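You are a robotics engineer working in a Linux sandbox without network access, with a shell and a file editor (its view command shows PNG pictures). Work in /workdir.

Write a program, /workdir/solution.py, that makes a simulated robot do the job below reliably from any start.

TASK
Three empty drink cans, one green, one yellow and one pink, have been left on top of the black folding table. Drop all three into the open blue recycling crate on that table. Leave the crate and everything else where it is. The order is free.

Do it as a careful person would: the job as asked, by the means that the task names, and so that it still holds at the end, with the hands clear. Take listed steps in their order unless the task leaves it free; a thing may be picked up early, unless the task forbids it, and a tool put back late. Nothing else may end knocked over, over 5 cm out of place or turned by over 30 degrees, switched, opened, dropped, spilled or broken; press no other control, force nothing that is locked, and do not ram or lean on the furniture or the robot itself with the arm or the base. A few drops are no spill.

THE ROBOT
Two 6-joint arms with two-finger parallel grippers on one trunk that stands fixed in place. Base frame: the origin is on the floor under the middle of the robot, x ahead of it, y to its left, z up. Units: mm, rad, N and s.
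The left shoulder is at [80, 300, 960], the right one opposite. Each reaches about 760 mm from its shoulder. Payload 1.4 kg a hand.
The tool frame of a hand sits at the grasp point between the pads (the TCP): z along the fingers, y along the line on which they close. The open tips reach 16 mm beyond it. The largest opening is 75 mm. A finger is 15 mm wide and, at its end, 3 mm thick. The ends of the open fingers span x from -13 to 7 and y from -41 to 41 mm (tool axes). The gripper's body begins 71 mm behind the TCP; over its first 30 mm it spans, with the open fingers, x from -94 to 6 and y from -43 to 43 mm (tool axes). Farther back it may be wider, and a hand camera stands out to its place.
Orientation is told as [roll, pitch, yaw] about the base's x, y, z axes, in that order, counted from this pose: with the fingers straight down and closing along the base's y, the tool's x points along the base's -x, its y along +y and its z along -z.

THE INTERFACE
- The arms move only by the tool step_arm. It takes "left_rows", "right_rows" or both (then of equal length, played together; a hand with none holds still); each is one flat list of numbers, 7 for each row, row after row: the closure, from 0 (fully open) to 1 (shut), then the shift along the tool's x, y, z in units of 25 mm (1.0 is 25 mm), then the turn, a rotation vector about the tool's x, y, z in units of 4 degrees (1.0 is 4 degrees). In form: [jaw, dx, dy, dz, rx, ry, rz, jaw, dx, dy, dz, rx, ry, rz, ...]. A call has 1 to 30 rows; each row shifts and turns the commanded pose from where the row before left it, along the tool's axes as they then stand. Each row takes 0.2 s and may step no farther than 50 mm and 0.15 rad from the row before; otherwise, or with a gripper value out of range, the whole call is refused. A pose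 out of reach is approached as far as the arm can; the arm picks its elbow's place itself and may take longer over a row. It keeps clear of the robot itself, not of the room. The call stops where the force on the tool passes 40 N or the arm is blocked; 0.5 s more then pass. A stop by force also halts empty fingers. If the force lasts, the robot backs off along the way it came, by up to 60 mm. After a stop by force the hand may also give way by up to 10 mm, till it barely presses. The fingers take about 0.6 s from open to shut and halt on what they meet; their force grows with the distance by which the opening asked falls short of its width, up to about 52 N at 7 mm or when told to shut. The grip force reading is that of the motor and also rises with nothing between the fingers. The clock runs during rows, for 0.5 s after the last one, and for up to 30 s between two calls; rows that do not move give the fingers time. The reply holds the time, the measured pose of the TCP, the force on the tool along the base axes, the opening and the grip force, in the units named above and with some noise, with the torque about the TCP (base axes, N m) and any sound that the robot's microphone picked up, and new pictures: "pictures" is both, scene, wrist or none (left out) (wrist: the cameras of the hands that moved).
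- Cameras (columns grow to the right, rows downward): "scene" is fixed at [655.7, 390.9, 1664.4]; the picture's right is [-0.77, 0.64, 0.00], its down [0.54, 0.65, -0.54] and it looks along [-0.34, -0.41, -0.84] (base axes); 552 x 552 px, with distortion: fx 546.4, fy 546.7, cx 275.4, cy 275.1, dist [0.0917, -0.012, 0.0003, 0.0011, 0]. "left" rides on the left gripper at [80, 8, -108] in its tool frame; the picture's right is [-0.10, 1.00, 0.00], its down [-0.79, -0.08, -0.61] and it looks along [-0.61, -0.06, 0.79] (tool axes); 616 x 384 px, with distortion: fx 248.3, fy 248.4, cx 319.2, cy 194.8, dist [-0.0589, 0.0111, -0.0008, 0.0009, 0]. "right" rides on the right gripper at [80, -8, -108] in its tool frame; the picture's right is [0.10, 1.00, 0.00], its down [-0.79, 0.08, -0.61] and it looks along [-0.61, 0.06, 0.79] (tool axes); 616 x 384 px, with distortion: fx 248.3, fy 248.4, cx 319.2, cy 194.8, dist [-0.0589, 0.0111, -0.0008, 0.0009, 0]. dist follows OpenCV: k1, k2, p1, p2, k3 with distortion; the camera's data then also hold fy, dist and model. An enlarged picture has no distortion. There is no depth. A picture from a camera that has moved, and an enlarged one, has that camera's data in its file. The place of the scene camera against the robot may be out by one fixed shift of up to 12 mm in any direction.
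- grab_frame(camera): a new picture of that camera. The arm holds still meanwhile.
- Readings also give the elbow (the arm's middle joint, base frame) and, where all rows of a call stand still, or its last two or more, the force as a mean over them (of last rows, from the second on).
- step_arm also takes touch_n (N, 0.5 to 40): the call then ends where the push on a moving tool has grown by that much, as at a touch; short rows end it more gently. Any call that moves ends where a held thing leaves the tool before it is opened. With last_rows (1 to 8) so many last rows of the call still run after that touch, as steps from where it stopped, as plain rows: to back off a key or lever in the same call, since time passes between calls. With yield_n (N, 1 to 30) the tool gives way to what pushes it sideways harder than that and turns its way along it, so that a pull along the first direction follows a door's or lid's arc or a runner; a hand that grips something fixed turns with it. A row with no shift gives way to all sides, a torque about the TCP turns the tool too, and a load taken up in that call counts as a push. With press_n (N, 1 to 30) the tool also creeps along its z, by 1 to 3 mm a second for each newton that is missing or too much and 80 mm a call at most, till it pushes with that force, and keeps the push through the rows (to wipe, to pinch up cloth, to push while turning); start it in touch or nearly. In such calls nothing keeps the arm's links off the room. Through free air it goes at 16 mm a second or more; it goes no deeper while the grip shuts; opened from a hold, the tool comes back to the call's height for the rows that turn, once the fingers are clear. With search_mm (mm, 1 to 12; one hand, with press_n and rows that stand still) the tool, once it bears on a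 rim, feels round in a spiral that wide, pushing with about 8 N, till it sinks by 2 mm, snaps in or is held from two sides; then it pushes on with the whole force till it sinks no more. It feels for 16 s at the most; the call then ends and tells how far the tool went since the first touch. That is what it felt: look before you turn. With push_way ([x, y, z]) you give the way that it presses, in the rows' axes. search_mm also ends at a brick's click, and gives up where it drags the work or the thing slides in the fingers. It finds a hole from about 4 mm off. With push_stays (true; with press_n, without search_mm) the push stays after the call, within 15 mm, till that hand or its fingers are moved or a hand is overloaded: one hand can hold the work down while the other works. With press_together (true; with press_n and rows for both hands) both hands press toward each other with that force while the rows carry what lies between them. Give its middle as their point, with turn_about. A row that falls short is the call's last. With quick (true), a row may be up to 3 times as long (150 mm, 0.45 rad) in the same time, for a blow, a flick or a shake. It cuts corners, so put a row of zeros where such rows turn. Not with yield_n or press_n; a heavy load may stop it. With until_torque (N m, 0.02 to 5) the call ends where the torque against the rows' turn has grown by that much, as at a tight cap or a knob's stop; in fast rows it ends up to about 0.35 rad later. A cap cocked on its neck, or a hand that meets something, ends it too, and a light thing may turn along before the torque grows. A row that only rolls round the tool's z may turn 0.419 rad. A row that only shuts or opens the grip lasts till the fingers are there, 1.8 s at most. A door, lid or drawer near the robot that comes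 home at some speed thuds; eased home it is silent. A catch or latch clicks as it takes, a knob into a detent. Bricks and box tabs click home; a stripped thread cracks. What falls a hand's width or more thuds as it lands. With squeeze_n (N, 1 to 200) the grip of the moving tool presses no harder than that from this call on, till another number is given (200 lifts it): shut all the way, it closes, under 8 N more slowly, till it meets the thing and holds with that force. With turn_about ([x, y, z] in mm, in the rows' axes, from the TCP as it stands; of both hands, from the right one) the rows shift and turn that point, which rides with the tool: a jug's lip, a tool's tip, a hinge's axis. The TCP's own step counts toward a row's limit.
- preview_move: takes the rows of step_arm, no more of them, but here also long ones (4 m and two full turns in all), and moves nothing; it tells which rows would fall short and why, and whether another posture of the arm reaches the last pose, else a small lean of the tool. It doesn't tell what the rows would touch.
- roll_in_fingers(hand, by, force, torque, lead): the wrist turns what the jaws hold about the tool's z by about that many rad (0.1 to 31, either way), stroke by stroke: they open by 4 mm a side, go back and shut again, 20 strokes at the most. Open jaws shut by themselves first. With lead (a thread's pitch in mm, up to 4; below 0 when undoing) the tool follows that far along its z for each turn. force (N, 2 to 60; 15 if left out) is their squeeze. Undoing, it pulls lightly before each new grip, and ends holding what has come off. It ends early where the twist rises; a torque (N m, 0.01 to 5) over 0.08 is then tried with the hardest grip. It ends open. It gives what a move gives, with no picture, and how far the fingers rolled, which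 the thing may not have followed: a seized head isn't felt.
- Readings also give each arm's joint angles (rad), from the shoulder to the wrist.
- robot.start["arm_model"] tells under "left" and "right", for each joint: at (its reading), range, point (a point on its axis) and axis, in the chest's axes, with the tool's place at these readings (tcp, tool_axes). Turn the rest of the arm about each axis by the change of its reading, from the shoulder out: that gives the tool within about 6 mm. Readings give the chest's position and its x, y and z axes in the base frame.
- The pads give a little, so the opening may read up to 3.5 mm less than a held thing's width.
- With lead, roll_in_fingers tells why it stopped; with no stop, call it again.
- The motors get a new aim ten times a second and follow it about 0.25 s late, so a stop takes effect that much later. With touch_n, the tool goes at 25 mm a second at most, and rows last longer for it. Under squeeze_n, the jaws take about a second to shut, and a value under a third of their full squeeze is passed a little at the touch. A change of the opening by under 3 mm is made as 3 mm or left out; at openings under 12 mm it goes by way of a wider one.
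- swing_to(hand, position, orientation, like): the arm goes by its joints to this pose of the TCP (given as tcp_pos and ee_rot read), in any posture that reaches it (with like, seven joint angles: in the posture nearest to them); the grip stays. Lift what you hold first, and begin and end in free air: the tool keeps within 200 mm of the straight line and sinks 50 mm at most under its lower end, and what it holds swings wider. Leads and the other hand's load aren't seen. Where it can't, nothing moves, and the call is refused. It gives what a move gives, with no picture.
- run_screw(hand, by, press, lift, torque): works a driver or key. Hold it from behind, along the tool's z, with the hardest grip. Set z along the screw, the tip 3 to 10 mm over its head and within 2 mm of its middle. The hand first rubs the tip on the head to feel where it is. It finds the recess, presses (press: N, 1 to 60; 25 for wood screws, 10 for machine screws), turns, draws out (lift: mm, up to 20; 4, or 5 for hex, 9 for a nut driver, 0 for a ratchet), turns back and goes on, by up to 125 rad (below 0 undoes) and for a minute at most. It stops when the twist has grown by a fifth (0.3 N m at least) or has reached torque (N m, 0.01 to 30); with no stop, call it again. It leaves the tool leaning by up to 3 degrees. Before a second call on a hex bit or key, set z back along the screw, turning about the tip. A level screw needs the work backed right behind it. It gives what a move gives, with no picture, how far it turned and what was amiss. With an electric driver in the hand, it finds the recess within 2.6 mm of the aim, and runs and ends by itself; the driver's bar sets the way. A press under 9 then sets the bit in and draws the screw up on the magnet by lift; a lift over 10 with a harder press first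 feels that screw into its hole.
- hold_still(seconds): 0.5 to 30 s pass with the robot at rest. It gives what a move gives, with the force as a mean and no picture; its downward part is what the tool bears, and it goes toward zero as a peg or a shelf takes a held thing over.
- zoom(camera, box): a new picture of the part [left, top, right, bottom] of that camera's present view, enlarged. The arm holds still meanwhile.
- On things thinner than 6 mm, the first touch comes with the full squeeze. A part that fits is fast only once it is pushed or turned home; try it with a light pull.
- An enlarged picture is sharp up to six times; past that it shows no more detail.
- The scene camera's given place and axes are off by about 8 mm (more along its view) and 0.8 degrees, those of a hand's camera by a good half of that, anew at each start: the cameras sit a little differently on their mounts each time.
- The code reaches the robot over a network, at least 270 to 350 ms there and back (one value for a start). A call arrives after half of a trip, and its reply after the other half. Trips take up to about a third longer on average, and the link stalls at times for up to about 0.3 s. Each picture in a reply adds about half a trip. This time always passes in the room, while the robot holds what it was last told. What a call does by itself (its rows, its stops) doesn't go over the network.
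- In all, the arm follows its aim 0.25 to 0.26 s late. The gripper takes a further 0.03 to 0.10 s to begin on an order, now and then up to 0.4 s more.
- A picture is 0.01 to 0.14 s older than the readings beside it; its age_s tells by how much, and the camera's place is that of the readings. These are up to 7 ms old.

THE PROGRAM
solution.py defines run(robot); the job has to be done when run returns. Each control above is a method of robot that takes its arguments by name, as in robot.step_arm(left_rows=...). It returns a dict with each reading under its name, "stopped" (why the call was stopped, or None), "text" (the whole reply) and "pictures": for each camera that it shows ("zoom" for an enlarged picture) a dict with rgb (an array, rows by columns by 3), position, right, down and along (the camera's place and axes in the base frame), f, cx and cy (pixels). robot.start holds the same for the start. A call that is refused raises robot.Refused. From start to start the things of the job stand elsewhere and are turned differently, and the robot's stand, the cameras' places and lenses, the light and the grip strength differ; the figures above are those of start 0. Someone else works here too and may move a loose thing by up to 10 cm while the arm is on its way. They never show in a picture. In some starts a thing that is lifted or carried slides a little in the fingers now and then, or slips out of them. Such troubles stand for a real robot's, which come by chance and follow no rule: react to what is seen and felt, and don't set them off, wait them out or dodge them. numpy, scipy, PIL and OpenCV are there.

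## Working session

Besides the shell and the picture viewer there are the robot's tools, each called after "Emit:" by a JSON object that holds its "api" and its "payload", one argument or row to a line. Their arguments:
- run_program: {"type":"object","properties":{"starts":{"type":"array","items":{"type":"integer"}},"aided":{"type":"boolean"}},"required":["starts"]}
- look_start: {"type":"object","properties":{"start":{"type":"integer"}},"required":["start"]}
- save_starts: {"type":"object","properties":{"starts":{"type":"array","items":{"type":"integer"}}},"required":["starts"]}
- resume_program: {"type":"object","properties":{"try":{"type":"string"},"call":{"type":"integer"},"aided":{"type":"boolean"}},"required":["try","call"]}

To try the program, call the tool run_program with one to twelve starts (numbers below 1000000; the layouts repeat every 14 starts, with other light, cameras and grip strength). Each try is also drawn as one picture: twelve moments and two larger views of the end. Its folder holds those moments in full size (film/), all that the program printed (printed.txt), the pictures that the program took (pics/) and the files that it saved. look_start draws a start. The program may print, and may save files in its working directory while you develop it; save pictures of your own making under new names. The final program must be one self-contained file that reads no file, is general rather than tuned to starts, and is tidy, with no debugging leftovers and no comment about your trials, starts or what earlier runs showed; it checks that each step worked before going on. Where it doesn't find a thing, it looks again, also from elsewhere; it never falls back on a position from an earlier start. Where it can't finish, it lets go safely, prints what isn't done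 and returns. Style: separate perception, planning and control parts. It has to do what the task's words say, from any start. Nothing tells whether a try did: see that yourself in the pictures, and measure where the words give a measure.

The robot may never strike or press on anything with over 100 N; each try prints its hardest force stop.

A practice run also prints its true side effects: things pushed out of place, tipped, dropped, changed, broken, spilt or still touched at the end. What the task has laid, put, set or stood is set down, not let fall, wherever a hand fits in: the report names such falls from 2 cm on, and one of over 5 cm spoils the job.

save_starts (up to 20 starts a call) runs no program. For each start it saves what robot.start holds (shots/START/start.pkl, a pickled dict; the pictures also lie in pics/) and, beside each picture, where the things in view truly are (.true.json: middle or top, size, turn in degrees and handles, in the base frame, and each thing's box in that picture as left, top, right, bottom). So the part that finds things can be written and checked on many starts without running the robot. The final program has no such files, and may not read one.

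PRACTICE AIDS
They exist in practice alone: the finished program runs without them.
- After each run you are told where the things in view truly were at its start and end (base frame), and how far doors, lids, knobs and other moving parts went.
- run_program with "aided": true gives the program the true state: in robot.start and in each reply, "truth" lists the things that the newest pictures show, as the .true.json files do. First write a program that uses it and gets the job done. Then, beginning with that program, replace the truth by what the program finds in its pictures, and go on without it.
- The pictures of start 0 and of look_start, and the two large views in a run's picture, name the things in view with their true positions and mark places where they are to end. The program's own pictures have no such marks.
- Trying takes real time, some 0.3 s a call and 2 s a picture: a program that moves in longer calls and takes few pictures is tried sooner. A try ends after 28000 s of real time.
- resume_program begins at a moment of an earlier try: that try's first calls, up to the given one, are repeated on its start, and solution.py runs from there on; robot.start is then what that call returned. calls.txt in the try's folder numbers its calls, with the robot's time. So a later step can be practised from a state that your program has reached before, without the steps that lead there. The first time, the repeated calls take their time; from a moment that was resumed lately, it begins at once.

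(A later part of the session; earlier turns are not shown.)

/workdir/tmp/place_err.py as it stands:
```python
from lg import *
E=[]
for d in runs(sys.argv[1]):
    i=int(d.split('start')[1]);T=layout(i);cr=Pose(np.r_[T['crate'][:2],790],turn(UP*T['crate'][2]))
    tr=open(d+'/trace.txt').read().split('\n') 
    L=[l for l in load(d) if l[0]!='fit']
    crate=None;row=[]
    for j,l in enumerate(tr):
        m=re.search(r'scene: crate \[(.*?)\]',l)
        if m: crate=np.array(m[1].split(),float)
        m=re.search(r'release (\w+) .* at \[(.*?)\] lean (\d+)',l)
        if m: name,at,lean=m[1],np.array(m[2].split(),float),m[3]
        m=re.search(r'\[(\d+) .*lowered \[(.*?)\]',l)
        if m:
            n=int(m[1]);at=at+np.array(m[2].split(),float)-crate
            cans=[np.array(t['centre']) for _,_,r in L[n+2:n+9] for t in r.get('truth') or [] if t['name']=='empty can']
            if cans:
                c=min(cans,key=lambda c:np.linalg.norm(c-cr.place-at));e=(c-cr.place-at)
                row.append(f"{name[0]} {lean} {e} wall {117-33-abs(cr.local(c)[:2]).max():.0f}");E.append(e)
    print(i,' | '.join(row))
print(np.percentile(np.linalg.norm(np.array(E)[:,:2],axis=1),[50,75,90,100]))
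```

Emit:
{"api": "run_program", "payload": {
  "starts": [14,15,16,17,18,19,20,21,22,23,24,25],
  "aided": true
}}

```text
start 14: the program ran to its end; ended at 157 s after 93 calls; force stops 0; side effects: none; picture: runs/010_start14/film.png
truly, at the start (base frame, mm): empty can middle [454.0, -212.0, 805.0], turned -13.0 degrees; recycling crate top [511.0, 35.0, 744.0], turned -71.0 degrees; empty can middle [500.0, -311.0, 805.0], turned 115.0 degrees; empty can middle [472.0, 281.0, 801.0], turned -153.0 degrees; recycling crate middle [511.0, 35.0, 790.0], turned -71.0 degrees; tray middle [499.0, -320.0, 750.0], turned -90.0 degrees
truly, at the end (base frame, mm): empty can middle [481.0, -19.0, 805.0], turned 57.0 degrees; recycling crate top [511.0, 35.0, 744.0], turned -71.0 degrees; empty can middle [443.0, 75.0, 805.0], turned 142.0 degrees; empty can middle [552.0, 105.0, 805.0], turned -157.0 degrees; tray middle [499.0, -320.0, 750.0], turned -90.0 degrees
truly, parts that move: kitchen trash can lid turns from 0 (shut) to 94 (open) degrees: -0 at the start, -0 to -0 on the way, -0 at the end
All three cans are in the crate.

start 15: the program ran to its end; ended at 137 s after 90 calls; force stops 0; side effects: none; picture: runs/010_start15/film.png
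truly, at the start (base frame, mm): empty can middle [382.0, -311.0, 805.0], turned 4.0 degrees; recycling crate top [483.0, 44.0, 744.0], turned 169.0 degrees; empty can middle [409.0, -199.0, 805.0], turned -79.0 degrees; empty can middle [362.0, 249.0, 801.0], turned -120.0 degrees; tray middle [385.0, -320.0, 750.0], turned -90.0 degrees; bunch of bananas middle [470.0, 480.0, 773.0], turned -90.0 degrees; recycling crate middle [483.0, 44.0, 790.0], turned 169.0 degrees
truly, at the end (base frame, mm): empty can middle [414.0, 2.0, 805.0], turned 60.0 degrees; recycling crate top [483.0, 44.0, 744.0], turned 169.0 degrees; empty can middle [530.0, -28.0, 805.0], turned -68.0 degrees; empty can middle [435.0, 121.0, 805.0], turned -159.0 degrees; tray middle [385.0, -320.0, 750.0], turned -90.0 degrees; bunch of bananas middle [470.0, 480.0, 773.0], turned -90.0 degrees; recycling crate middle [483.0, 44.0, 790.0], turned 169.0 degrees
truly, parts that move: kitchen trash can lid turns from 0 (shut) to 94 (open) degrees: -0 at the start, -0 to -0 on the way, -0 at the end
All three cans are in the crate.

start 16: the program ran to its end; ended at 653 s after 487 calls; force stops 0; side effects: none; picture: runs/010_start16/film.png
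truly, at the start (base frame, mm): empty can middle [359.0, -332.0, 805.0], turned -154.0 degrees; recycling crate top [510.0, 6.0, 744.0], turned 174.0 degrees; empty can middle [527.0, -255.0, 805.0], turned -121.0 degrees; empty can middle [377.0, 206.0, 801.0], turned -76.0 degrees; tray middle [441.0, -370.0, 750.0], turned -90.0 degrees; bunch of bananas middle [520.0, 430.0, 773.0], turned -90.0 degrees; recycling crate middle [510.0, 6.0, 790.0], turned 174.0 degrees; jar middle [681.0, -350.0, 800.0], turned -90.0 degrees
truly, at the end (base frame, mm): empty can middle [458.0, -36.0, 805.0], turned -122.0 degrees; recycling crate top [510.0, 6.0, 744.0], turned 174.0 degrees; empty can middle [526.0, -262.0, 812.0], turned -127.0 degrees; empty can middle [462.0, 56.0, 805.0], turned -101.0 degrees; tray middle [445.0, -370.0, 750.0], turned -91.0 degrees; bunch of bananas middle [520.0, 430.0, 773.0], turned -90.0 degrees
truly, parts that move: kitchen trash can lid turns from 0 (shut) to 94 (open) degrees: -0 at the start, -0 to -0 on the way, -0 at the end
Setback: no free place in the crate within reach.
Setback: the yellow can is not where it was.
Setback: the yellow can is not where it was.
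Setback: the yellow can is not where it was.
Setback: the yellow can is not where it was.
Setback: the yellow can is not where it was.
Setback: the yellow can is not where it was.
Setback: the yellow can is not where it was.
Setback: the yellow can is not where it was.
Setback: the yellow can is not where it was.
Setback: the yellow can is not where it was.
Setback: the yellow can is not where it was.
Not done: not seen in the crate: yellow.

start 17: the program ran to its end; ended at 168 s after 111 calls; force stops 0; side effects: none; picture: runs/010_start17/film.png
truly, at the start (base frame, mm): empty can middle [399.0, -209.0, 805.0], turned -82.0 degrees; recycling crate top [480.0, 71.0, 744.0], turned 84.0 degrees; empty can middle [564.0, -190.0, 805.0], turned 35.0 degrees; empty can middle [460.0, 281.0, 801.0], turned 148.0 degrees; recycling crate middle [480.0, 71.0, 790.0], turned 84.0 degrees; tray middle [480.0, -270.0, 750.0], turned -90.0 degrees
truly, at the end (base frame, mm): empty can middle [390.0, 43.0, 805.0], turned -7.0 degrees; recycling crate top [472.0, 69.0, 744.0], turned 83.0 degrees; empty can middle [522.0, 12.0, 805.0], turned 66.0 degrees; empty can middle [524.0, 117.0, 805.0], turned 124.0 degrees; tray middle [480.0, -270.0, 750.0], turned -90.0 degrees; recycling crate middle [472.0, 69.0, 790.0], turned 83.0 degrees
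truly, parts that move: kitchen trash can lid turns from 0 (shut) to 94 (open) degrees: -0 at the start, -0 to -0 on the way, -0 at the end
All three cans are in the crate.

start 18: the program ran to its end; ended at 603 s after 366 calls; force stops 0; side effects: none; picture: runs/010_start18/film.png
truly, at the start (base frame, mm): empty can middle [413.0, -225.0, 805.0], turned 41.0 degrees; recycling crate top [523.0, 77.0, 744.0], turned -178.0 degrees; empty can middle [481.0, -332.0, 805.0], turned -56.0 degrees; empty can middle [337.0, 209.0, 801.0], turned 93.0 degrees; bunch of bananas middle [470.0, 480.0, 773.0], turned -90.0 degrees; tray middle [481.0, -320.0, 750.0], turned -90.0 degrees; recycling crate middle [523.0, 77.0, 790.0], turned -178.0 degrees
truly, at the end (base frame, mm): empty can middle [483.0, 33.0, 805.0], turned 73.0 degrees; recycling crate top [523.0, 77.0, 744.0], turned -178.0 degrees; empty can middle [580.0, 148.0, 805.0], turned -26.0 degrees; empty can middle [462.0, 130.0, 805.0], turned 68.0 degrees; tray middle [481.0, -320.0, 750.0], turned -90.0 degrees; bunch of bananas middle [470.0, 480.0, 773.0], turned -90.0 degrees; recycling crate middle [523.0, 77.0, 790.0], turned -178.0 degrees
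truly, parts that move: kitchen trash can lid turns from 0 (shut) to 94 (open) degrees: -0 at the start, -0 to -0 on the way, -0 at the end
Setback: no free place in the crate within reach.
Setback: no free place in the crate within reach.
Setback: no free place in the crate within reach.
Setback: no free place in the crate within reach.
Setback: no free place in the crate within reach.
Setback: no free place in the crate within reach.
All three cans are in the crate.

start 19: the program ran to its end; ended at 396 s after 256 calls; force stops 0; side effects: none; picture: runs/010_start19/film.png
truly, at the start (base frame, mm): empty can middle [490.0, -320.0, 805.0], turned 133.0 degrees; recycling crate top [571.0, -41.0, 744.0], turned -82.0 degrees; empty can middle [631.0, -293.0, 805.0], turned 131.0 degrees; empty can middle [437.0, 156.0, 801.0], turned -176.0 degrees; bunch of bananas middle [520.0, 430.0, 773.0], turned -90.0 degrees
truly, at the end (base frame, mm): empty can middle [521.0, -108.0, 805.0], turned -178.0 degrees; empty can middle [572.0, -31.0, 805.0], turned 178.0 degrees; empty can middle [498.0, 11.0, 805.0], turned 168.0 degrees; bunch of bananas middle [520.0, 430.0, 773.0], turned -90.0 degrees
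truly, parts that move: kitchen trash can lid turns from 0 (shut) to 94 (open) degrees: -0 at the start, -0 to -0 on the way, -0 at the end
Setback: no free place in the crate within reach.
Setback: no free place in the crate within reach.
Setback: no free place in the crate within reach.
All three cans are in the crate.

start 20: the program ran to its end; ended at 137 s after 87 calls; force stops 0; side effects: none; picture: runs/010_start20/film.png
truly, at the start (base frame, mm): empty can middle [501.0, -269.0, 805.0], turned 54.0 degrees; recycling crate top [478.0, 21.0, 744.0], turned 168.0 degrees; empty can middle [609.0, -247.0, 805.0], turned 38.0 degrees; empty can middle [449.0, 262.0, 801.0], turned 138.0 degrees; bunch of bananas middle [470.0, 480.0, 773.0], turned -90.0 degrees; recycling crate middle [478.0, 21.0, 790.0], turned 168.0 degrees; tray middle [523.0, -320.0, 750.0], turned -90.0 degrees
truly, at the end (base frame, mm): empty can middle [521.0, -32.0, 805.0], turned 88.0 degrees; recycling crate top [478.0, 21.0, 744.0], turned 168.0 degrees; empty can middle [404.0, -27.0, 805.0], turned 67.0 degrees; empty can middle [426.0, 94.0, 805.0], turned 94.0 degrees; bunch of bananas middle [470.0, 480.0, 773.0], turned -90.0 degrees; tray middle [523.0, -320.0, 750.0], turned -90.0 degrees; recycling crate middle [478.0, 21.0, 790.0], turned 168.0 degrees
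All three cans are in the crate.

start 21: the program ran to its end; ended at 142 s after 86 calls; force stops 0; side effects: none; picture: runs/010_start21/film.png
truly, at the start (base frame, mm): empty can middle [428.0, -271.0, 805.0], turned 93.0 degrees; recycling crate top [507.0, 64.0, 744.0], turned -2.0 degrees; empty can middle [573.0, -187.0, 805.0], turned 34.0 degrees; empty can middle [315.0, 235.0, 801.0], turned 133.0 degrees; bunch of bananas middle [470.0, 480.0, 773.0], turned -90.0 degrees; tray middle [512.0, -320.0, 750.0], turned -90.0 degrees; recycling crate middle [507.0, 64.0, 790.0], turned -2.0 degrees
truly, at the end (base frame, mm): empty can middle [449.0, 10.0, 805.0], turned 134.0 degrees; empty can middle [569.0, 12.0, 805.0], turned 100.0 degrees; empty can middle [447.0, 122.0, 805.0], turned 122.0 degrees; tray middle [512.0, -320.0, 750.0], turned -90.0 degrees; bunch of bananas middle [470.0, 480.0, 773.0], turned -90.0 degrees; recycling crate middle [507.0, 64.0, 790.0], turned -2.0 degrees
truly, parts that move: kitchen trash can lid turns from 0 (shut) to 94 (open) degrees: -0 at the start, -0 to -0 on the way, -0 at the end
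All three cans are in the crate.

start 22: the program ran to its end; ended at 97 s after 61 calls; force stops 0; side effects: none; picture: runs/010_start22/film.png
truly, at the start (base frame, mm): empty can middle [462.0, -371.0, 805.0], turned 81.0 degrees; recycling crate top [571.0, -26.0, 744.0], turned 100.0 degrees; empty can middle [558.0, -276.0, 805.0], turned 171.0 degrees; empty can middle [367.0, 107.0, 801.0], turned -40.0 degrees; bunch of bananas middle [470.0, 430.0, 773.0], turned -90.0 degrees; tray middle [473.0, -370.0, 750.0], turned -90.0 degrees
truly, at the end (base frame, mm): empty can middle [516.0, -94.0, 805.0], turned 154.0 degrees; recycling crate top [571.0, -26.0, 744.0], turned 100.0 degrees; empty can middle [558.0, -276.0, 805.0], turned 171.0 degrees; empty can middle [499.0, 30.0, 805.0], turned -46.0 degrees; bunch of bananas middle [470.0, 430.0, 773.0], turned -90.0 degrees; tray middle [473.0, -370.0, 750.0], turned -90.0 degrees
All three cans are in the crate.

start 23: the program ran to its end; ended at 138 s after 84 calls; force stops 0; side effects: none; picture: runs/010_start23/film.png
truly, at the start (base frame, mm): empty can middle [392.0, -226.0, 805.0], turned 17.0 degrees; recycling crate top [444.0, 22.0, 744.0], turned 157.0 degrees; empty can middle [515.0, -267.0, 805.0], turned 94.0 degrees; empty can middle [413.0, 266.0, 801.0], turned -138.0 degrees; tray middle [430.0, -357.0, 750.0], turned -90.0 degrees; bunch of bananas middle [470.0, 480.0, 773.0], turned -90.0 degrees; recycling crate middle [444.0, 22.0, 790.0], turned 157.0 degrees; jar middle [670.0, -337.0, 800.0], turned -90.0 degrees
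truly, at the end (base frame, mm): empty can middle [468.0, -51.0, 805.0], turned 48.0 degrees; recycling crate top [444.0, 22.0, 744.0], turned 157.0 degrees; empty can middle [367.0, -7.0, 805.0], turned 116.0 degrees; empty can middle [412.0, 96.0, 805.0], turned 158.0 degrees; tray middle [430.0, -357.0, 750.0], turned -90.0 degrees; bunch of bananas middle [470.0, 480.0, 773.0], turned -90.0 degrees; recycling crate middle [444.0, 22.0, 790.0], turned 157.0 degrees
truly, parts that move: kitchen trash can lid turns from 0 (shut) to 94 (open) degrees: -0 at the start, -0 to -0 on the way, -0 at the end
All three cans are in the crate.

start 24: the program ran to its end; ended at 171 s after 110 calls; force stops 0; side effects: none; picture: runs/010_start24/film.png
truly, at the start (base frame, mm): empty can middle [458.0, -229.0, 805.0], turned -52.0 degrees; recycling crate top [560.0, 27.0, 744.0], turned -177.0 degrees; empty can middle [586.0, -226.0, 805.0], turned 67.0 degrees; empty can middle [520.0, 224.0, 801.0], turned 16.0 degrees; bunch of bananas middle [570.0, 430.0, 773.0], turned -90.0 degrees; tray middle [530.0, -335.0, 750.0], turned -90.0 degrees
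truly, at the end (base frame, mm): empty can middle [494.0, -47.0, 805.0], turned -6.0 degrees; recycling crate top [560.0, 27.0, 744.0], turned -177.0 degrees; empty can middle [606.0, 116.0, 805.0], turned 103.0 degrees; empty can middle [496.0, 82.0, 805.0], turned -17.0 degrees; tray middle [530.0, -335.0, 750.0], turned -90.0 degrees
truly, parts that move: kitchen trash can lid turns from 0 (shut) to 94 (open) degrees: -0 at the start, -0 to -0 on the way, -0 at the end
All three cans are in the crate.

start 25: the program ran to its end; ended at 133 s after 85 calls; force stops 0; side effects: none; picture: runs/010_start25/film.png
truly, at the start (base frame, mm): empty can middle [435.0, -291.0, 805.0], turned -144.0 degrees; recycling crate top [509.0, -51.0, 744.0], turned 88.0 degrees; empty can middle [547.0, -303.0, 805.0], turned 113.0 degrees; empty can middle [523.0, 197.0, 801.0], turned -1.0 degrees; bunch of bananas middle [520.0, 430.0, 773.0], turned -90.0 degrees; tray middle [480.0, -421.0, 750.0], turned -90.0 degrees
truly, at the end (base frame, mm): empty can middle [449.0, -104.0, 805.0], turned -97.0 degrees; recycling crate top [509.0, -51.0, 744.0], turned 88.0 degrees; empty can middle [566.0, -108.0, 805.0], turned 144.0 degrees; empty can middle [454.0, 9.0, 805.0], turned -25.0 degrees; tray middle [480.0, -421.0, 750.0], turned -90.0 degrees; bunch of bananas middle [520.0, 430.0, 773.0], turned -90.0 degrees
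All three cans are in the crate.
```

```bash
cd /workdir; echo == 16; head -75 runs/010_start16/trace.txt | cut -c1-210; echo == 22; grep -v track runs/010_start22/trace.txt | cut -c1-230
```

```text
== 16
[5 4.3]   crate left q 0.78 [-41.  -29.2 -38.7] shift [-13.6  15.8   5.6] skew [-1.1 -5.1 -6.8]
[5 4.3]   crate right q 0.84 [ -3.1 -10.5 -30.2] shift [-10.5  -3.    4.5] skew [-1.4 -3.6  0.3]
[5 4.3] scene: crate [502.5  18.4 790. ] {'green': ([344.0, -312.0, 809.0], 1.0, False), 'yellow': ([509.0, -234.0, 810.0], 1.0, False), 'pink': ([364.0, 223.0, 804.0], 1.0, False)}
[5 4.3] CHOOSE right green
[7 10.8]   track green q 0.75 [ 349.2 -332.   805.7] d [  5.6 -19.9  -3.7] axis [ 0.2 -0.5 57.3]
[9 12.7]   track green q 0.70 [ 349.5 -329.8  803. ] d [ 0.2  2.2 -0. ] axis [ 0.4 -0.6 57.3]
[11 14.9]   track green q 0.69 [ 349.1 -329.5  801.9] d [-0.3  0.3 -1.1] axis [-0.1 -0.2 57.3]
[13 17.0]   track green q 0.70 [ 349.3 -329.5  802.9] d [ 0.1  0.  -0.1] axis [-0.1 -0.2 57.3]
[15 19.6]   track green q 0.58 [ 349.1 -330.2  801.8] d [-0.2 -0.7 -1.2] axis [-0.  -0.1 57.3]
[18 23.4]   track green q 0.61 [ 349.1 -330.9  802.6] d [-0.  -0.7 -0.4] axis [-0.1 -0.1 57.3]
[18 23.4]   in place [ 9.8 -1.4 21.2] lean 27 score 20.4 shift [-11.5  -0.6   4.1] skew [-0.5 -3.8 -0.1]
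[19 26.1]   grip 64.7 9.5
[20 28.3]   release green [-60.  60. -40.] at [436.6 -34.9 812.1] lean 25 score 21.2
[22 32.4]   held green q 0.82 d [ 1.4  3.3 -4.5] axis [ 2.   2.8 57.2] [ 0.6  0.7 57.3]
[23 32.4]   crate right q 0.77 [  0.6 -13.3  -2. ] shift [-11.7  14.6   6.6] skew [-0.1 -3.4  0.8]
[23 32.4]   release green [-50.  50. -40.] at [447.6 -26.4 811.5] lean 30 score 31.5
[26 43.2]   lowered [ 0.6 -0.5 -1.4] 64.4 True
[32 49.5] scene: crate [502.5  18.8 790. ] {'green': ([452.0, -31.0, 809.0], 1.0, True), 'yellow': ([510.0, -234.0, 810.0], 1.0, False), 'pink': ([364.0, 223.0, 804.0], 1.0, False)}
[32 49.5] CHOOSE left pink
[34 55.9]   track pink q 0.80 [365.6 226.9 802.2] d [ 1.7  3.8 -2.1] axis [ 0.   0.2 57.3]
[36 58.3]   track pink q 0.71 [366.4 227.6 801.8] d [ 0.9  0.7 -1.2] axis [-0.   0.1 57.3]
[38 60.2]   track pink q 0.74 [366.3 227.4 803.1] d [-0.1 -0.2  0.1] axis [ 0.   0.  57.3]
[40 62.8]   track pink q 0.74 [366.5 226.8 802.2] d [ 0.1 -0.6 -0.8] axis [-0.1  0.  57.3]
[42 65.2]   track pink q 0.91 [366.3 226.1 802. ] d [-0.1 -0.8 -1. ] axis [-0.2  0.  57.3]
[44 67.2]   track pink q 0.90 [365.9 225.  803.5] d [-0.5 -1.   0.5] axis [-0.2 -0.2 57.3]
[44 67.2]   in place [ 9.2 -2.1 20.8] lean 27 score 20.4 shift [-13.5  15.3   8.9] skew [-1.1 -4.7 -6.8]
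[45 69.8]   grip 64.7 8.9
[46 72.1]   release pink [ 50.  60. -40.] at [448.1  74.8 812. ] lean 25 score 24.6
[48 75.0]   held pink q 0.77 d [ 1.   1.6 -0.5] axis [ 1.  -0.3 57.3] [ 0.7  0.3 57.3]
[49 75.0]   crate left q 0.71 [-0.9  7.5  4.6] shift [-13.3   6.2   4.5] skew [-1.7 -4.6 -7.2]
[49 75.0]   release pink [ 50.  60. -40.] at [448.1  74.6 812.2] lean 25 score 31.0
[51 84.5]   lowered [-0.6 -0.7  1.8] 64.4 True
[57 90.8] scene: crate [502.2  18.4 790. ] {'green': ([455.0, -40.0, 815.0], 1.0, True), 'yellow': ([514.0, -235.0, 803.0], 1.0, False), 'pink': ([457.0, 55.0, 813.0], 1.0, True)}
[57 90.8] CHOOSE right yellow
[59 97.1]   track yellow q 0.87 [ 516.3 -242.4  807.5] d [ 2.3 -7.   4.8] axis [-0.  -0.  57.3]
[62 100.5]   track yellow q 0.82 [ 516.8 -242.   802. ] d [ 0.5  0.4 -1. ] axis [-0.1  0.  57.3]
[64 102.3]   track yellow q 0.88 [ 516.7 -241.8  803.2] d [-0.1  0.2  0.2] axis [-0.1 -0.1 57.3]
[67 105.9]   track yellow q 0.76 [ 517.2 -240.   802.6] d [ 0.5  1.8 -0.4] axis [ 0.  -0.1 57.3]
[69 108.3]   track yellow q 0.73 [ 517.5 -239.4  802.4] d [ 0.3  0.6 -0.6] axis [-0.  -0.  57.3]
[71 110.0]   track yellow q 0.67 [ 517.4 -239.4  802.9] d [-0.   0.  -0.1] axis [-0.   0.  57.3]
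[71 110.0]   in place [11.9  0.5 22.5] lean 27 score 20.4 shift [-11.5  14.8   4. ] skew [-0.  -3.2  0.8]
[72 113.1]   grip 63.4 10.9
[74 116.6]   release yellow [-60. -60. -40.] at [555.6 -47.5 812.5] lean 30 score 17.0
[76 119.8]   held yellow q 0.67 d [ 2.   1.2 -3.6] axis [-9.8 -3.1 56.4] [-12.1  -5.6  55.7]
[77 119.8]   crate right q 0.44 [-3.6  0.2 -0.3] shift [-7.  15.7  4.5] skew [-0.7 -3.4 -0.3]
[77 119.8]   release yellow [-60. -60. -40.] at [555.4 -47.8 813.4] lean 35 score 25.7
[79 129.3]   !! stopped in row 23 (right hand): the force on the tool changed by as much as was asked; the commanded pose now lies on the row's line, as far along as the tool got []
[80 131.7]   !! stopped in row 8 (right hand): the force on the tool changed by as much as was asked; the commanded pose now lies on the row's line, as far along as the tool got []
[80 131.7]   lowered [-0.3  0.1 15.4] 63.4 False
[82 133.7]   held yellow q 0.81 d [-0.2 -4.1  2.7] axis [ -9.5 -11.   55.4] [-9.8 -7.9 55.9]
[83 133.7]   crate right q 0.54 [-7.7 21.6  2.2] shift [-3.4 -5.2  3.7] skew [ 0.8 -2.5  1. ]
[83 133.7]   release yellow [ 20. -30. -28.] at [534.2  35.1 826.7] lean 35 score -2.1
[85 139.0]   held yellow q 0.51 d [ 0.1  0.1 -0.1] axis [-16.2  -6.6  54.6] [-16.3  -6.8  54.5]
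[86 139.0]   crate right q 0.43 [ 10.8 -33.   -3.5] shift [-14.3  26.9   7.3] skew [ 1.  -2.7  1.5]
[86 139.0]   release yellow [ 40. -30. -28.] at [536.2  54.9 826.7] lean 35 score 5.4
[88 147.6]   !! stopped in row 21 (right hand): the force on the tool changed by as much as was asked; the commanded pose now lies on the row's line, as far along as the tool got []
[89 149.4]   !! stopped in row 5 (right hand): the force on the tool changed by as much as was asked; the commanded pose now lies on the row's line, as far along as the tool got []
[89 149.4]   lowered [-3.6 -2.5 18.8] 62.7 False
[91 151.5]   held yellow q 0.68 d [ 0.2  0.5 -3.8] axis [-14.8  -7.7  54.8] [-14.7  -7.7  54.8]
[92 151.5]   crate right q 0.50 [-0.6  3.4  0.1] shift [-14.4  24.2   7.2] skew [ 0.3 -2.7  0.7]
[97 168.2]   lowered [ 0.4 -0.3 -0.7] 62.7 True
## Setback: no free place in the crate within reach.
[103 174.5] scene: crate [502.3  18.6 790. ] {'green': ([455.0, -40.0, 815.0], 1.0, True), 'yellow': ([523.0, -237.0, 799.0], 1.0, False), 'pink': ([447.0, 74.0, 812.0], 1.0, True)}
[103 174.5] CHOOSE right yellow
[105 180.6]   track yellow q 0.51 [ 528.2 -236.1  793.7] d [ 5.2  1.3 -4.9] axis [-1.7  1.6 57.3]
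[107 182.5]   track yellow q 0.47 [ 526.9 -235.2  804. ] d [-1.3  0.9  1. ] axis [-0.9  0.2 57.3]
[109 184.8]   track yellow q 0.46 [ 523.7 -237.7  817. ] d [-3.2 -2.4 14. ] axis [-2.5  0.7 57.2]
[112 187.9]   track yellow q 0.50 [ 523.6 -238.3  801.4] d [-0.2 -0.7 -1.6] axis [-1.6  0.4 57.3]
[115 191.9]   track yellow q 0.36 [ 525.2 -238.3  807.4] d [1.6 0.  4.4] axis [ 0.1  1.  57.3]
[118 195.3]   track yellow q 0.45 [ 523.5 -237.9  803.7] d [-0.   0.5  0.7] axis [-0.5  0.2 57.3]
[120 197.2]   track yellow q 0.47 [ 523.6 -237.8  802.4] d [ 0.1  0.  -0.6] axis [-0.1  0.1 57.3]
[123 201.1]   track yellow q 0.35 [ 525.5 -238.9  807.6] d [ 1.9 -1.1  4.6] axis [ 0.6  0.7 57.3]
[126 204.5]   track yellow q 0.45 [ 523.1 -238.   803.7] d [-0.5 -0.2  0.7] axis [-0.2 -0.1 57.3]
[128 206.4]   track yellow q 0.49 [ 523.4 -238.8  802.6] d [ 0.2 -0.7 -0.4] axis [ 0.  -0.  57.3]
[131 210.3]   track yellow q 0.35 [ 525.5 -240.3  807.5] d [ 2.2 -1.5  4.5] axis [ 0.5  0.8 57.3]
== 22
[5 4.8]   crate left q 0.70 [ 1.5 -4.9  7.6] shift [-4.6  2.  -8.1] skew [-0.6 -0.3  0. ]
[5 4.8]   crate right q 0.87 [14.  14.5  1.1] shift [-13.8 -12.7   0.8] skew [-1.   0.9  2. ]
[5 4.8] scene: crate [569.3 -30.4 790. ] {'green': ([445.0, -378.0, 808.0], 1.0, False), 'yellow': ([555.0, -271.0, 817.0], 1.0, False), 'pink': ([362.0, 111.0, 805.0], 1.0, False)}
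[5 4.8] CHOOSE left pink
[20 26.7]   in place [10.3 -1.3 23.5] lean 26 score 20.4 shift [-0.8 -0.1 -1.9] skew [-0.3  1.4 -0.1]
[21 29.2]   grip 64.3 6.0
[23 32.6]   release pink [-60.  60. -40.] at [499.9  18.5 811.9] lean 25 score 26.2
[25 35.5]   held pink q 0.67 d [0.4 1.6 0.2] axis [-5.8  1.4 57. ] [-6.1  1.5 57. ]
[26 35.5]   crate left q 0.74 [2.4 1.  3. ] shift [-2.7 -3.1 -4.1] skew [-0.7  1.9 -0.1]
[26 35.5]   release pink [-60.  60. -40.] at [499.8  18.6 811.9] lean 25 score 33.4
[28 45.1]   lowered [0.7 0.2 2.1] 64.3 True
[34 51.4] scene: crate [569.1 -30.3 790. ] {'green': ([444.0, -379.0, 808.0], 1.0, False), 'yellow': ([569.0, -30.0, 790.0], 1.0, True), 'pink': ([500.0, 19.0, 813.0], 1.0, True)}
[34 51.4] CHOOSE right green
[46 67.9]   in place [11.6 -2.5 21.5] lean 28 score 20.4 shift [-12.7 -10.4  -3.9] skew [-0.1  1.1  1.5]
[47 70.4]   grip 64.6 8.2
[49 73.9]   release green [-60. -60. -40.] at [520.1 -99.6 812.5] lean 25 score 19.3
[51 77.9]   held green q 0.74 d [-1.7  2.9 -4.5] axis [-4.9 -2.5 57. ] [-3.1 -1.6 57.2]
[52 77.9]   crate right q 0.58 [-8.9 -0.4  0.9] shift [ -4.5 -11.9  -5.7] skew [-0.5  0.6  1.3]
[52 77.9]   release green [-60. -60. -40.] at [520.2 -99.7 811.6] lean 25 score 30.9
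[55 89.2]   lowered [-0.8  0.  -1.8] 64.6 True
[61 95.3] scene: crate [569.  -30.3 790. ] {'green': ([516.0, -87.0, 818.0], 1.0, True), 'yellow': ([569.0, -30.0, 790.0], 1.0, True), 'pink': ([500.0, 19.0, 813.0], 1.0, True)}
## All three cans are in the crate.
```

```bash
cd /workdir && echo == 17; grep -v track runs/010_start17/trace.txt | cut -c1-230; echo == 18;  grep -v track runs/010_start18/trace.txt | head -34| cut -c1-230; echo == 19;  grep -v track runs/010_start19/trace.txt | head -34| cut -c1-230; cd tmp; python place_err.py '010_*'
```

```text
== 17
[5 4.2]   crate left q 0.90 [  1.3   3.3 -10.9] shift [-13.4  -0.7  -1.4] skew [-0.9 -3.2  1.8]
[5 4.2]   crate right q 0.90 [-10.5  12.9  -8.1] shift [  0.1 -21.5 -11.8] skew [-2.6 -0.3  3.5]
[5 4.2] scene: crate [473.1  69.7 790. ] {'green': ([390.0, -206.0, 808.0], 1.0, False), 'yellow': ([551.0, -184.0, 809.0], 1.0, False), 'pink': ([450.0, 279.0, 796.0], 1.0, False)}
[5 4.2] CHOOSE right green
[40 47.9]   in place [ 8.9  0.3 17.5] lean 27 score 20.4 shift [ 14.  -10.2   8.3] skew [-1.1  4.9  2.7]
[41 50.4]   grip 64.4 6.0
[43 54.0]   release green [-60. -60. -40.] at [408.   15.3 812.1] lean 25 score 23.0
[45 57.6]   held green q 0.48 d [ 3.2  5.6 -5.9] axis [10.9 12.3 54.9] [ 0.1  1.5 57.3]
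[46 57.6]   crate right q 0.39 [  7.7 -12.2  -1.7] shift [ 14.  -10.2   8.3] skew [-1.1  4.9  2.7]
[46 57.6]   release green [-60. -60. -40.] at [407.7  15.4 812.6] lean 40 score 30.0
[50 70.4]   lowered [2.1 1.5 2.5] 64.1 True
[56 76.9] scene: crate [465.4  67.6 790. ] {'green': ([385.0, 42.0, 810.0], 1.0, True), 'yellow': ([548.0, -182.0, 812.0], 1.0, False), 'pink': ([465.0, 68.0, 790.0], 1.0, True)}
[56 76.9] CHOOSE right yellow
[71 97.1]   in place [12.8 -1.1 22.3] lean 27 score 20.4 shift [  1.3 -12.3  -0.9] skew [-0.6 -0.1  2.5]
[72 99.8]   grip 64.1 8.9
[73 102.1]   release yellow [ 60. -60. -40.] at [518.1   1.1 812.5] lean 30 score 15.9
[75 106.0]   held yellow q 0.81 d [-1.   0.8 -0.4] axis [-7.6 -7.6 56.3] [-7.7 -7.8 56.2]
[76 106.0]   crate right q 0.58 [ 6.2  0.8 -1.3] shift [ -6.2 -12.7   0.8] skew [-0.   0.3  3.4]
[76 106.0]   release yellow [ 60. -60. -40.] at [518.2   1.1 812.4] lean 30 score 21.2
[78 116.5]   lowered [-0.7 -0.8  0.8] 64.1 True
[84 122.9] scene: crate [465.3  67.5 790. ] {'green': ([383.0, 41.0, 808.0], 1.0, True), 'yellow': ([515.0, 11.0, 803.0], 1.0, True), 'pink': ([449.0, 279.0, 798.0], 1.0, False)}
[84 122.9] CHOOSE left pink
[97 141.8]   in place [ 8.  -1.3 21.6] lean 27 score 20.4 shift [-11.9  -0.5   5.8] skew [-0.8 -2.5  1.7]
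[98 144.1]   grip 64.4 8.0
[100 147.8]   release pink [ 50.  50. -40.] at [520.7 111.5 811.9] lean 25 score 24.3
[102 150.8]   held pink q 0.58 d [-1.6  1.9 -1.4] axis [-3.2  1.4 57.2] [-4.4  1.6 57.1]
[103 150.8]   crate left q 0.66 [-3.3 -1.3  2.9] shift [-7.6 -0.7  3. ] skew [-0.9 -2.1  1.9]
[103 150.8]   release pink [ 50.  50. -40.] at [520.6 111.5 812.2] lean 30 score 31.0
[105 160.1]   lowered [ 1.2 -1.9  2. ] 64.4 True
[111 166.2] scene: crate [465.3  67.5 790. ] {'green': ([385.0, 42.0, 810.0], 1.0, True), 'yellow': ([517.0, 1.0, 813.0], 1.0, True), 'pink': ([517.0, 108.0, 798.0], 1.0, True)}
## All three cans are in the crate.
== 18
[5 4.3]   crate left q 0.82 [-6.7  9.3  1. ] shift [  5.8 -14.4   1.7] skew [-0.5  0.4 -0.6]
[5 4.3]   crate right q 0.81 [26.5 11.4 13.1] shift [ 11.7 -39.5  -8. ] skew [-3.3  1.9 -3.4]
[5 4.3] scene: crate [536.8  65.7 790. ] {'green': ([424.0, -253.0, 807.0], 1.0, False), 'yellow': ([494.0, -356.0, 803.0], 1.0, False), 'pink': ([336.0, 171.0, 817.0], 1.0, False)}
[5 4.3] CHOOSE left pink
[19 23.4]   in place [11.1 -0.4 23.3] lean 27 score 20.4 shift [  7.4 -12.7  -0.6] skew [ 0.4  0.9 -1. ]
[20 26.1]   grip 64.1 9.1
[22 29.5]   release pink [-60.  60. -40.] at [474.8 123.8 812.2] lean 25 score 26.9
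[24 32.2]   held pink q 0.78 d [ 0.7 -0.8 -0.9] axis [ 0.7 -1.3 57.3] [ 0.1 -1.3 57.3]
[25 32.2]   crate left q 0.78 [-3.5 -5.5  1.3] shift [11.9 -6.9 -1.7] skew [ 0.6  1.  -0.9]
[25 32.2]   release pink [-60.  60. -40.] at [474.7 123.6 812.5] lean 25 score 32.0
[27 41.6]   lowered [-1.1 -1.4 -0. ] 64.1 True
[33 47.2] scene: crate [536.6  65.7 790. ] {'green': ([423.0, -253.0, 807.0], 1.0, False), 'yellow': ([493.0, -356.0, 804.0], 1.0, False), 'pink': ([475.0, 119.0, 801.0], 1.0, True)}
[33 47.2] CHOOSE right green
[43 62.1]   in place [ 8.4  0.4 22.9] lean 27 score 20.4 shift [ 13.4 -33.2  -6.9] skew [-1.1  2.7 -4.6]
[44 64.6]   grip 64.7 7.7
[45 66.8]   release green [-60. -50. -40.] at [478.4  13.7 812.3] lean 25 score 20.3
[47 70.5]   held green q 0.70 d [ 1.4  1.9 -1.8] axis [-1.7 -3.3 57.2] [-2.9 -4.5 57.1]
[48 70.5]   crate right q 0.68 [-2.8 -6.4  3.8] shift [ 16.5 -26.6 -10.5] skew [-0.9  2.9 -3.1]
[48 70.5]   release green [-50. -50. -40.] at [488.3  14.  812.3] lean 30 score 30.8
[50 79.8]   lowered [-0.1 -0.3  2.1] 64.7 True
[56 86.0] scene: crate [536.6  65.7 790. ] {'green': ([496.0, 22.0, 802.0], 1.0, True), 'yellow': ([497.0, -358.0, 803.0], 1.0, False), 'pink': ([475.0, 119.0, 801.0], 1.0, True)}
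[56 86.0] CHOOSE right yellow
[69 103.9]   in place [12.1 -1.6 22. ] lean 27 score 20.4 shift [ 17.1 -27.4  -8. ] skew [-1.1  3.2 -3. ]
[70 106.6]   grip 62.6 10.3
[72 110.1]   release yellow [ 60. -60. -28.] at [598.6   7.8 826.9] lean 35 score 10.5
[74 114.7]   held yellow q 0.70 d [ 1.5  3.1 -4.3] axis [-14.7  -7.3  54.9] [-16.5  -8.9  54.2]
[75 114.7]   crate right q 0.48 [3.9 0.2 2.8] shift [ 13.5 -27.1 -10.7] skew [-1.   3.5 -3. ]
[75 114.7]   release yellow [ 60. -60. -28.] at [598.5   7.6 825.8] lean 35 score 27.1
[77 120.9]   !! stopped in row 13 (right hand): the force on the tool changed by as much as was asked; the commanded pose now lies on the row's line, as far along as the tool got []
[78 123.1]   !! stopped in row 7 (right hand): the force on the tool changed by as much as was asked; the commanded pose now lies on the row's line, as far along as the tool got []
[78 123.1]   lowered [-7.1 -1.6 46.7] 62.6 False
[80 124.9]   held yellow q 0.73 d [-0.2 -0.   0.1] axis [-12.4  -6.7  55.5] [-12.3  -6.8  55.6]
[81 124.9]   crate right q 0.50 [ 0.6 -7.2  3.1] shift [ 13.1 -19.4 -13.7] skew [-0.9  3.6 -3. ]
[81 124.9]   release yellow [ 30.  50. -28.] at [565.  116.6 829.6] lean 45 score 3.0
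== 19
[5 4.6]   crate left q 0.81 [ 13.6  26.9 -23.5] shift [-7.3  6.5 -5.6] skew [ 2.4 -3.8  3.6]
[5 4.6]   crate right q 0.90 [16.9 28.6 17.2] shift [-17.1 -18.3  -7.5] skew [1.4 0.9 0. ]
[5 4.6] scene: crate [561.3 -44.1 790. ] {'green': ([478.0, -321.0, 807.0], 1.0, False), 'yellow': ([619.0, -295.0, 808.0], 1.0, False), 'pink': ([422.0, 147.0, 811.0], 1.0, False)}
[5 4.6] CHOOSE left pink
[27 32.1]   in place [ 9.3  0.4 22.9] lean 27 score 20.4 shift [-4.1  4.6  6. ] skew [ 2.2 -2.3  3.7]
[28 34.6]   grip 64.2 6.3
[30 38.0]   release pink [-60.  60. -40.] at [494.7   8.5 812.1] lean 25 score 23.1
[32 41.4]   held pink q 0.72 d [ 0.6 -1.  -0.1] axis [-3.2  2.3 57.2] [-3.5  2.3 57.1]
[33 41.4]   crate left q 0.77 [5.6 4.9 4.5] shift [-8.9 -1.2  2.1] skew [ 2.2 -2.   3.8]
[33 41.4]   release pink [-60.  60. -40.] at [494.6   8.2 812.2] lean 25 score 30.9
[36 51.5]   lowered [-0.5  0.6 -2.6] 64.2 True
[42 58.0] scene: crate [561.6 -44.4 790. ] {'green': ([461.0, -315.0, 804.0], 1.0, False), 'yellow': ([619.0, -295.0, 808.0], 1.0, False), 'pink': ([494.0, 8.0, 809.0], 1.0, True)}
[42 58.0] CHOOSE right green
[61 81.6]   in place [12.8 -0.2 24. ] lean 27 score 20.4 shift [-17.  -13.9  -4.7] skew [ 2.9  0.9 -0.7]
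[62 84.2]   grip 62.7 9.2
[64 87.6]   release green [-60. -60. -40.] at [ 509.6 -111.5  812.3] lean 25 score 23.2
[66 91.2]   held green q 0.78 d [-0.1  0.7 -3.7] axis [-2.5  1.1 57.2] [-4.2 -0.4 57.1]
[67 91.2]   crate right q 0.72 [-0.7 -4.8  1.6] shift [-15.5  -6.7  -5.2] skew [3.4 1.6 0.4]
[67 91.2]   release green [-60. -60. -40.] at [ 508.6 -110.8  811.3] lean 30 score 32.5
[70 102.1]   lowered [-0.1  0.2 -2.7] 62.5 True
[76 108.1] scene: crate [561.6 -44.4 790. ] {'green': ([516.0, -111.0, 811.0], 1.0, True), 'yellow': ([618.0, -295.0, 808.0], 1.0, False), 'pink': ([494.0, 8.0, 809.0], 1.0, True)}
[76 108.1] CHOOSE right yellow
[88 124.7]   in place [10.1  2.1 23.3] lean 27 score 20.4 shift [-15.5  -6.7  -6.1] skew [3.3 1.7 0.4]
[89 127.4]   grip 63.3 10.7
[91 130.8]   release yellow [ 60. -60. -28.] at [628.6 -96.4 828.9] lean 40 score 9.0
[93 133.9]   held yellow q 0.65 d [ 0.4 -2.7 -2.2] axis [-19.5 -11.4  52.7] [-20.1 -11.4  52.4]
[94 133.9]   crate right q 0.47 [1.  0.8 0.1] shift [-14.8  -5.9  -6.1] skew [3.3 2.3 0.4]
[94 133.9]   release yellow [ 60. -60. -28.] at [628.1 -96.4 828.8] lean 40 score 17.3
[96 141.3]   !! stopped in row 19 (right hand): the force on the tool changed by as much as was asked; the commanded pose now lies on the row's line, as far along as the tool got []
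[97 142.6]   !! stopped in row 2 (right hand): the force on the tool changed by as much as was asked; the commanded pose now lies on the row's line, as far along as the tool got []
[97 142.6]   lowered [-7.3 -0.7 39.9] 63.3 False
[99 144.4]   held yellow q 0.69 d [-0.1  0.1 -0.2] axis [-17.4 -11.2  53.4] [-17.4 -11.   53.5]
[100 144.4]   crate right q 0.47 [1.  0.3 0.1] shift [-15.1  -5.4  -6.2] skew [3.1 2.5 0.2]
[100 144.4]   release yellow [ 30.  40. -40.] at [585.9  -0.8 814.9] lean 35 score 5.7
14 p 25 [ 4.5 -5.4 -8. ] wall 22 | g 30 [11.4 12.4 -6.1] wall 38 | y 30 [ 8.1  1.1 -8.5] wall 24
15 p 20 [ 1.2  8.3 -6.8] wall 18 | g 25 [ 1.8  6.1 -6.7] wall 24 | y 25 [-1.2 -2.1 -4.5] wall 22
16 g 30 [ 2.3  3.3 -5.1] wall 37 | p 25 [ 7.  -5.1 -9. ] wall 31 | y 35 [-19.9  95.1  26.2] wall 52 | y 35 [-78.4  16.  -40.5] wall 31 | y 35 [419.4 -57.3 750.2] wall 37
17 g 40 [-26.7  24.8 -10.1] wall -3 | y 30 [-10.1   8.3  -8.2] wall 30 | p 30 [-12.5   3.9  -9.2] wall 34
18 p 25 [ 2.2 -3.5 -7.5] wall 25 | g 30 [ 8.4  8.  -9.4] wall 41 | y 35 [-1.8  3.7 71.5] wall 26 | y 45 [-86.9   2.5 -43.5] wall 25 | y 45 [450.8  68.2 745.8] wall 25 | y 35 [-1.6  2.7 51.3] wall 24 | y 45 [-0.6 -7.2 77.6] wall 44 | y 45 [452.6  70.3 729.2] wall 25 | y 40 [-2.4  5.8 79.6] wall 29 | y 45 [ 0.1  6.1 67.6] wall 49 | y 45 [451.8  88.7 719.2] wall 25 | y 35 [ -5.4   1.3 103.7] wall 25 | y 45 [ 0.8 -5.1 59.3] wall 43 | y 45 [454.7  72.5 710.8] wall 25 | y 35 [-4.3  2.5 95.2] wall 26 | y 45 [-0.7  5.6  9.2] wall 47 | y 45 [456.   86.1 663.7] wall 25 | y 35 [ 4.5  8.5 39.2] wall 29 | y 45 [-7.6 -2.1 66.3] wall 39 | y 45 [453.6  71.6 712.7] wall 25 | y 45 [ 1.2 11.2 81.5] wall 28 | y 50 [ 30.4  21.4 -35.6] wall 15
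19 p 25 [-5.8 -0.9 -4.6] wall 19 | g 30 [ 3.1 -0.8 -3.6] wall 25 | y 40 [ 3.8  2.7 71.3] wall 26 | y 35 [-3.3  1.3 31.3] wall 39 | y 35 [472.3 -38.3 685.3] wall 19 | y 40 [ 3.3  3.4 66. ] wall 26 | y 35 [-3.6 -0.6 46.2] wall 38 | y 35 [467.5 -40.7 694.4] wall 19 | y 40 [ 0.7  3.4 59.2] wall 26 | y 35 [ 1.9 -3.9 90.5] wall 51 | y 35 [466.6 -33.4 745.1] wall 19 | y 40 [-3.6  2.3 76.7] wall 27 | y 40 [-7.2 -1.  27.3] wall 38 | y 40 [ 11.4  12.6 -20.1] wall 74
20 p 25 [ -2.8   1.1 -10.5] wall 18 | g 30 [ 4.   5.  -7.4] wall 31 | y 25 [-2.1 -1.1 -8.4] wall 22
21 p 25 [-0.7 -3.5 -7.3] wall 22 | g 25 [-6.5 -5.3 -6.5] wall 28 | y 35 [  5.1  11.3 -19.5] wall 20
22 p 25 [-3.2  6.8 -9. ] wall 16 | g 25 [-5.3  1.4 -4.8] wall 18
23 g 30 [ 1.9  0.8 -7. ] wall 26 | p 25 [-0.3 -4.9 -6.5] wall 26 | y 30 [ 1.8  3.  -7.2] wall 24
24 g 25 [-13.1 -14.5  -8.7] wall 14 | y 30 [ -4.9  -1.3 114.2] wall 15 | y 40 [-8.8 -5.8 80.6] wall 18 | y 50 [ 19.4  25.1 -40.9] wall -2 | p 25 [ 1.3 -0.1 -4.8] wall 23
25 g 25 [ 3.7  3.2 -2.7] wall 26 | p 25 [ 2.8 -0.9 -5.8] wall 26 | y 25 [-1.2 -0.3 -5.1] wall 25
[  7.   17.  458.3 473.9]
```

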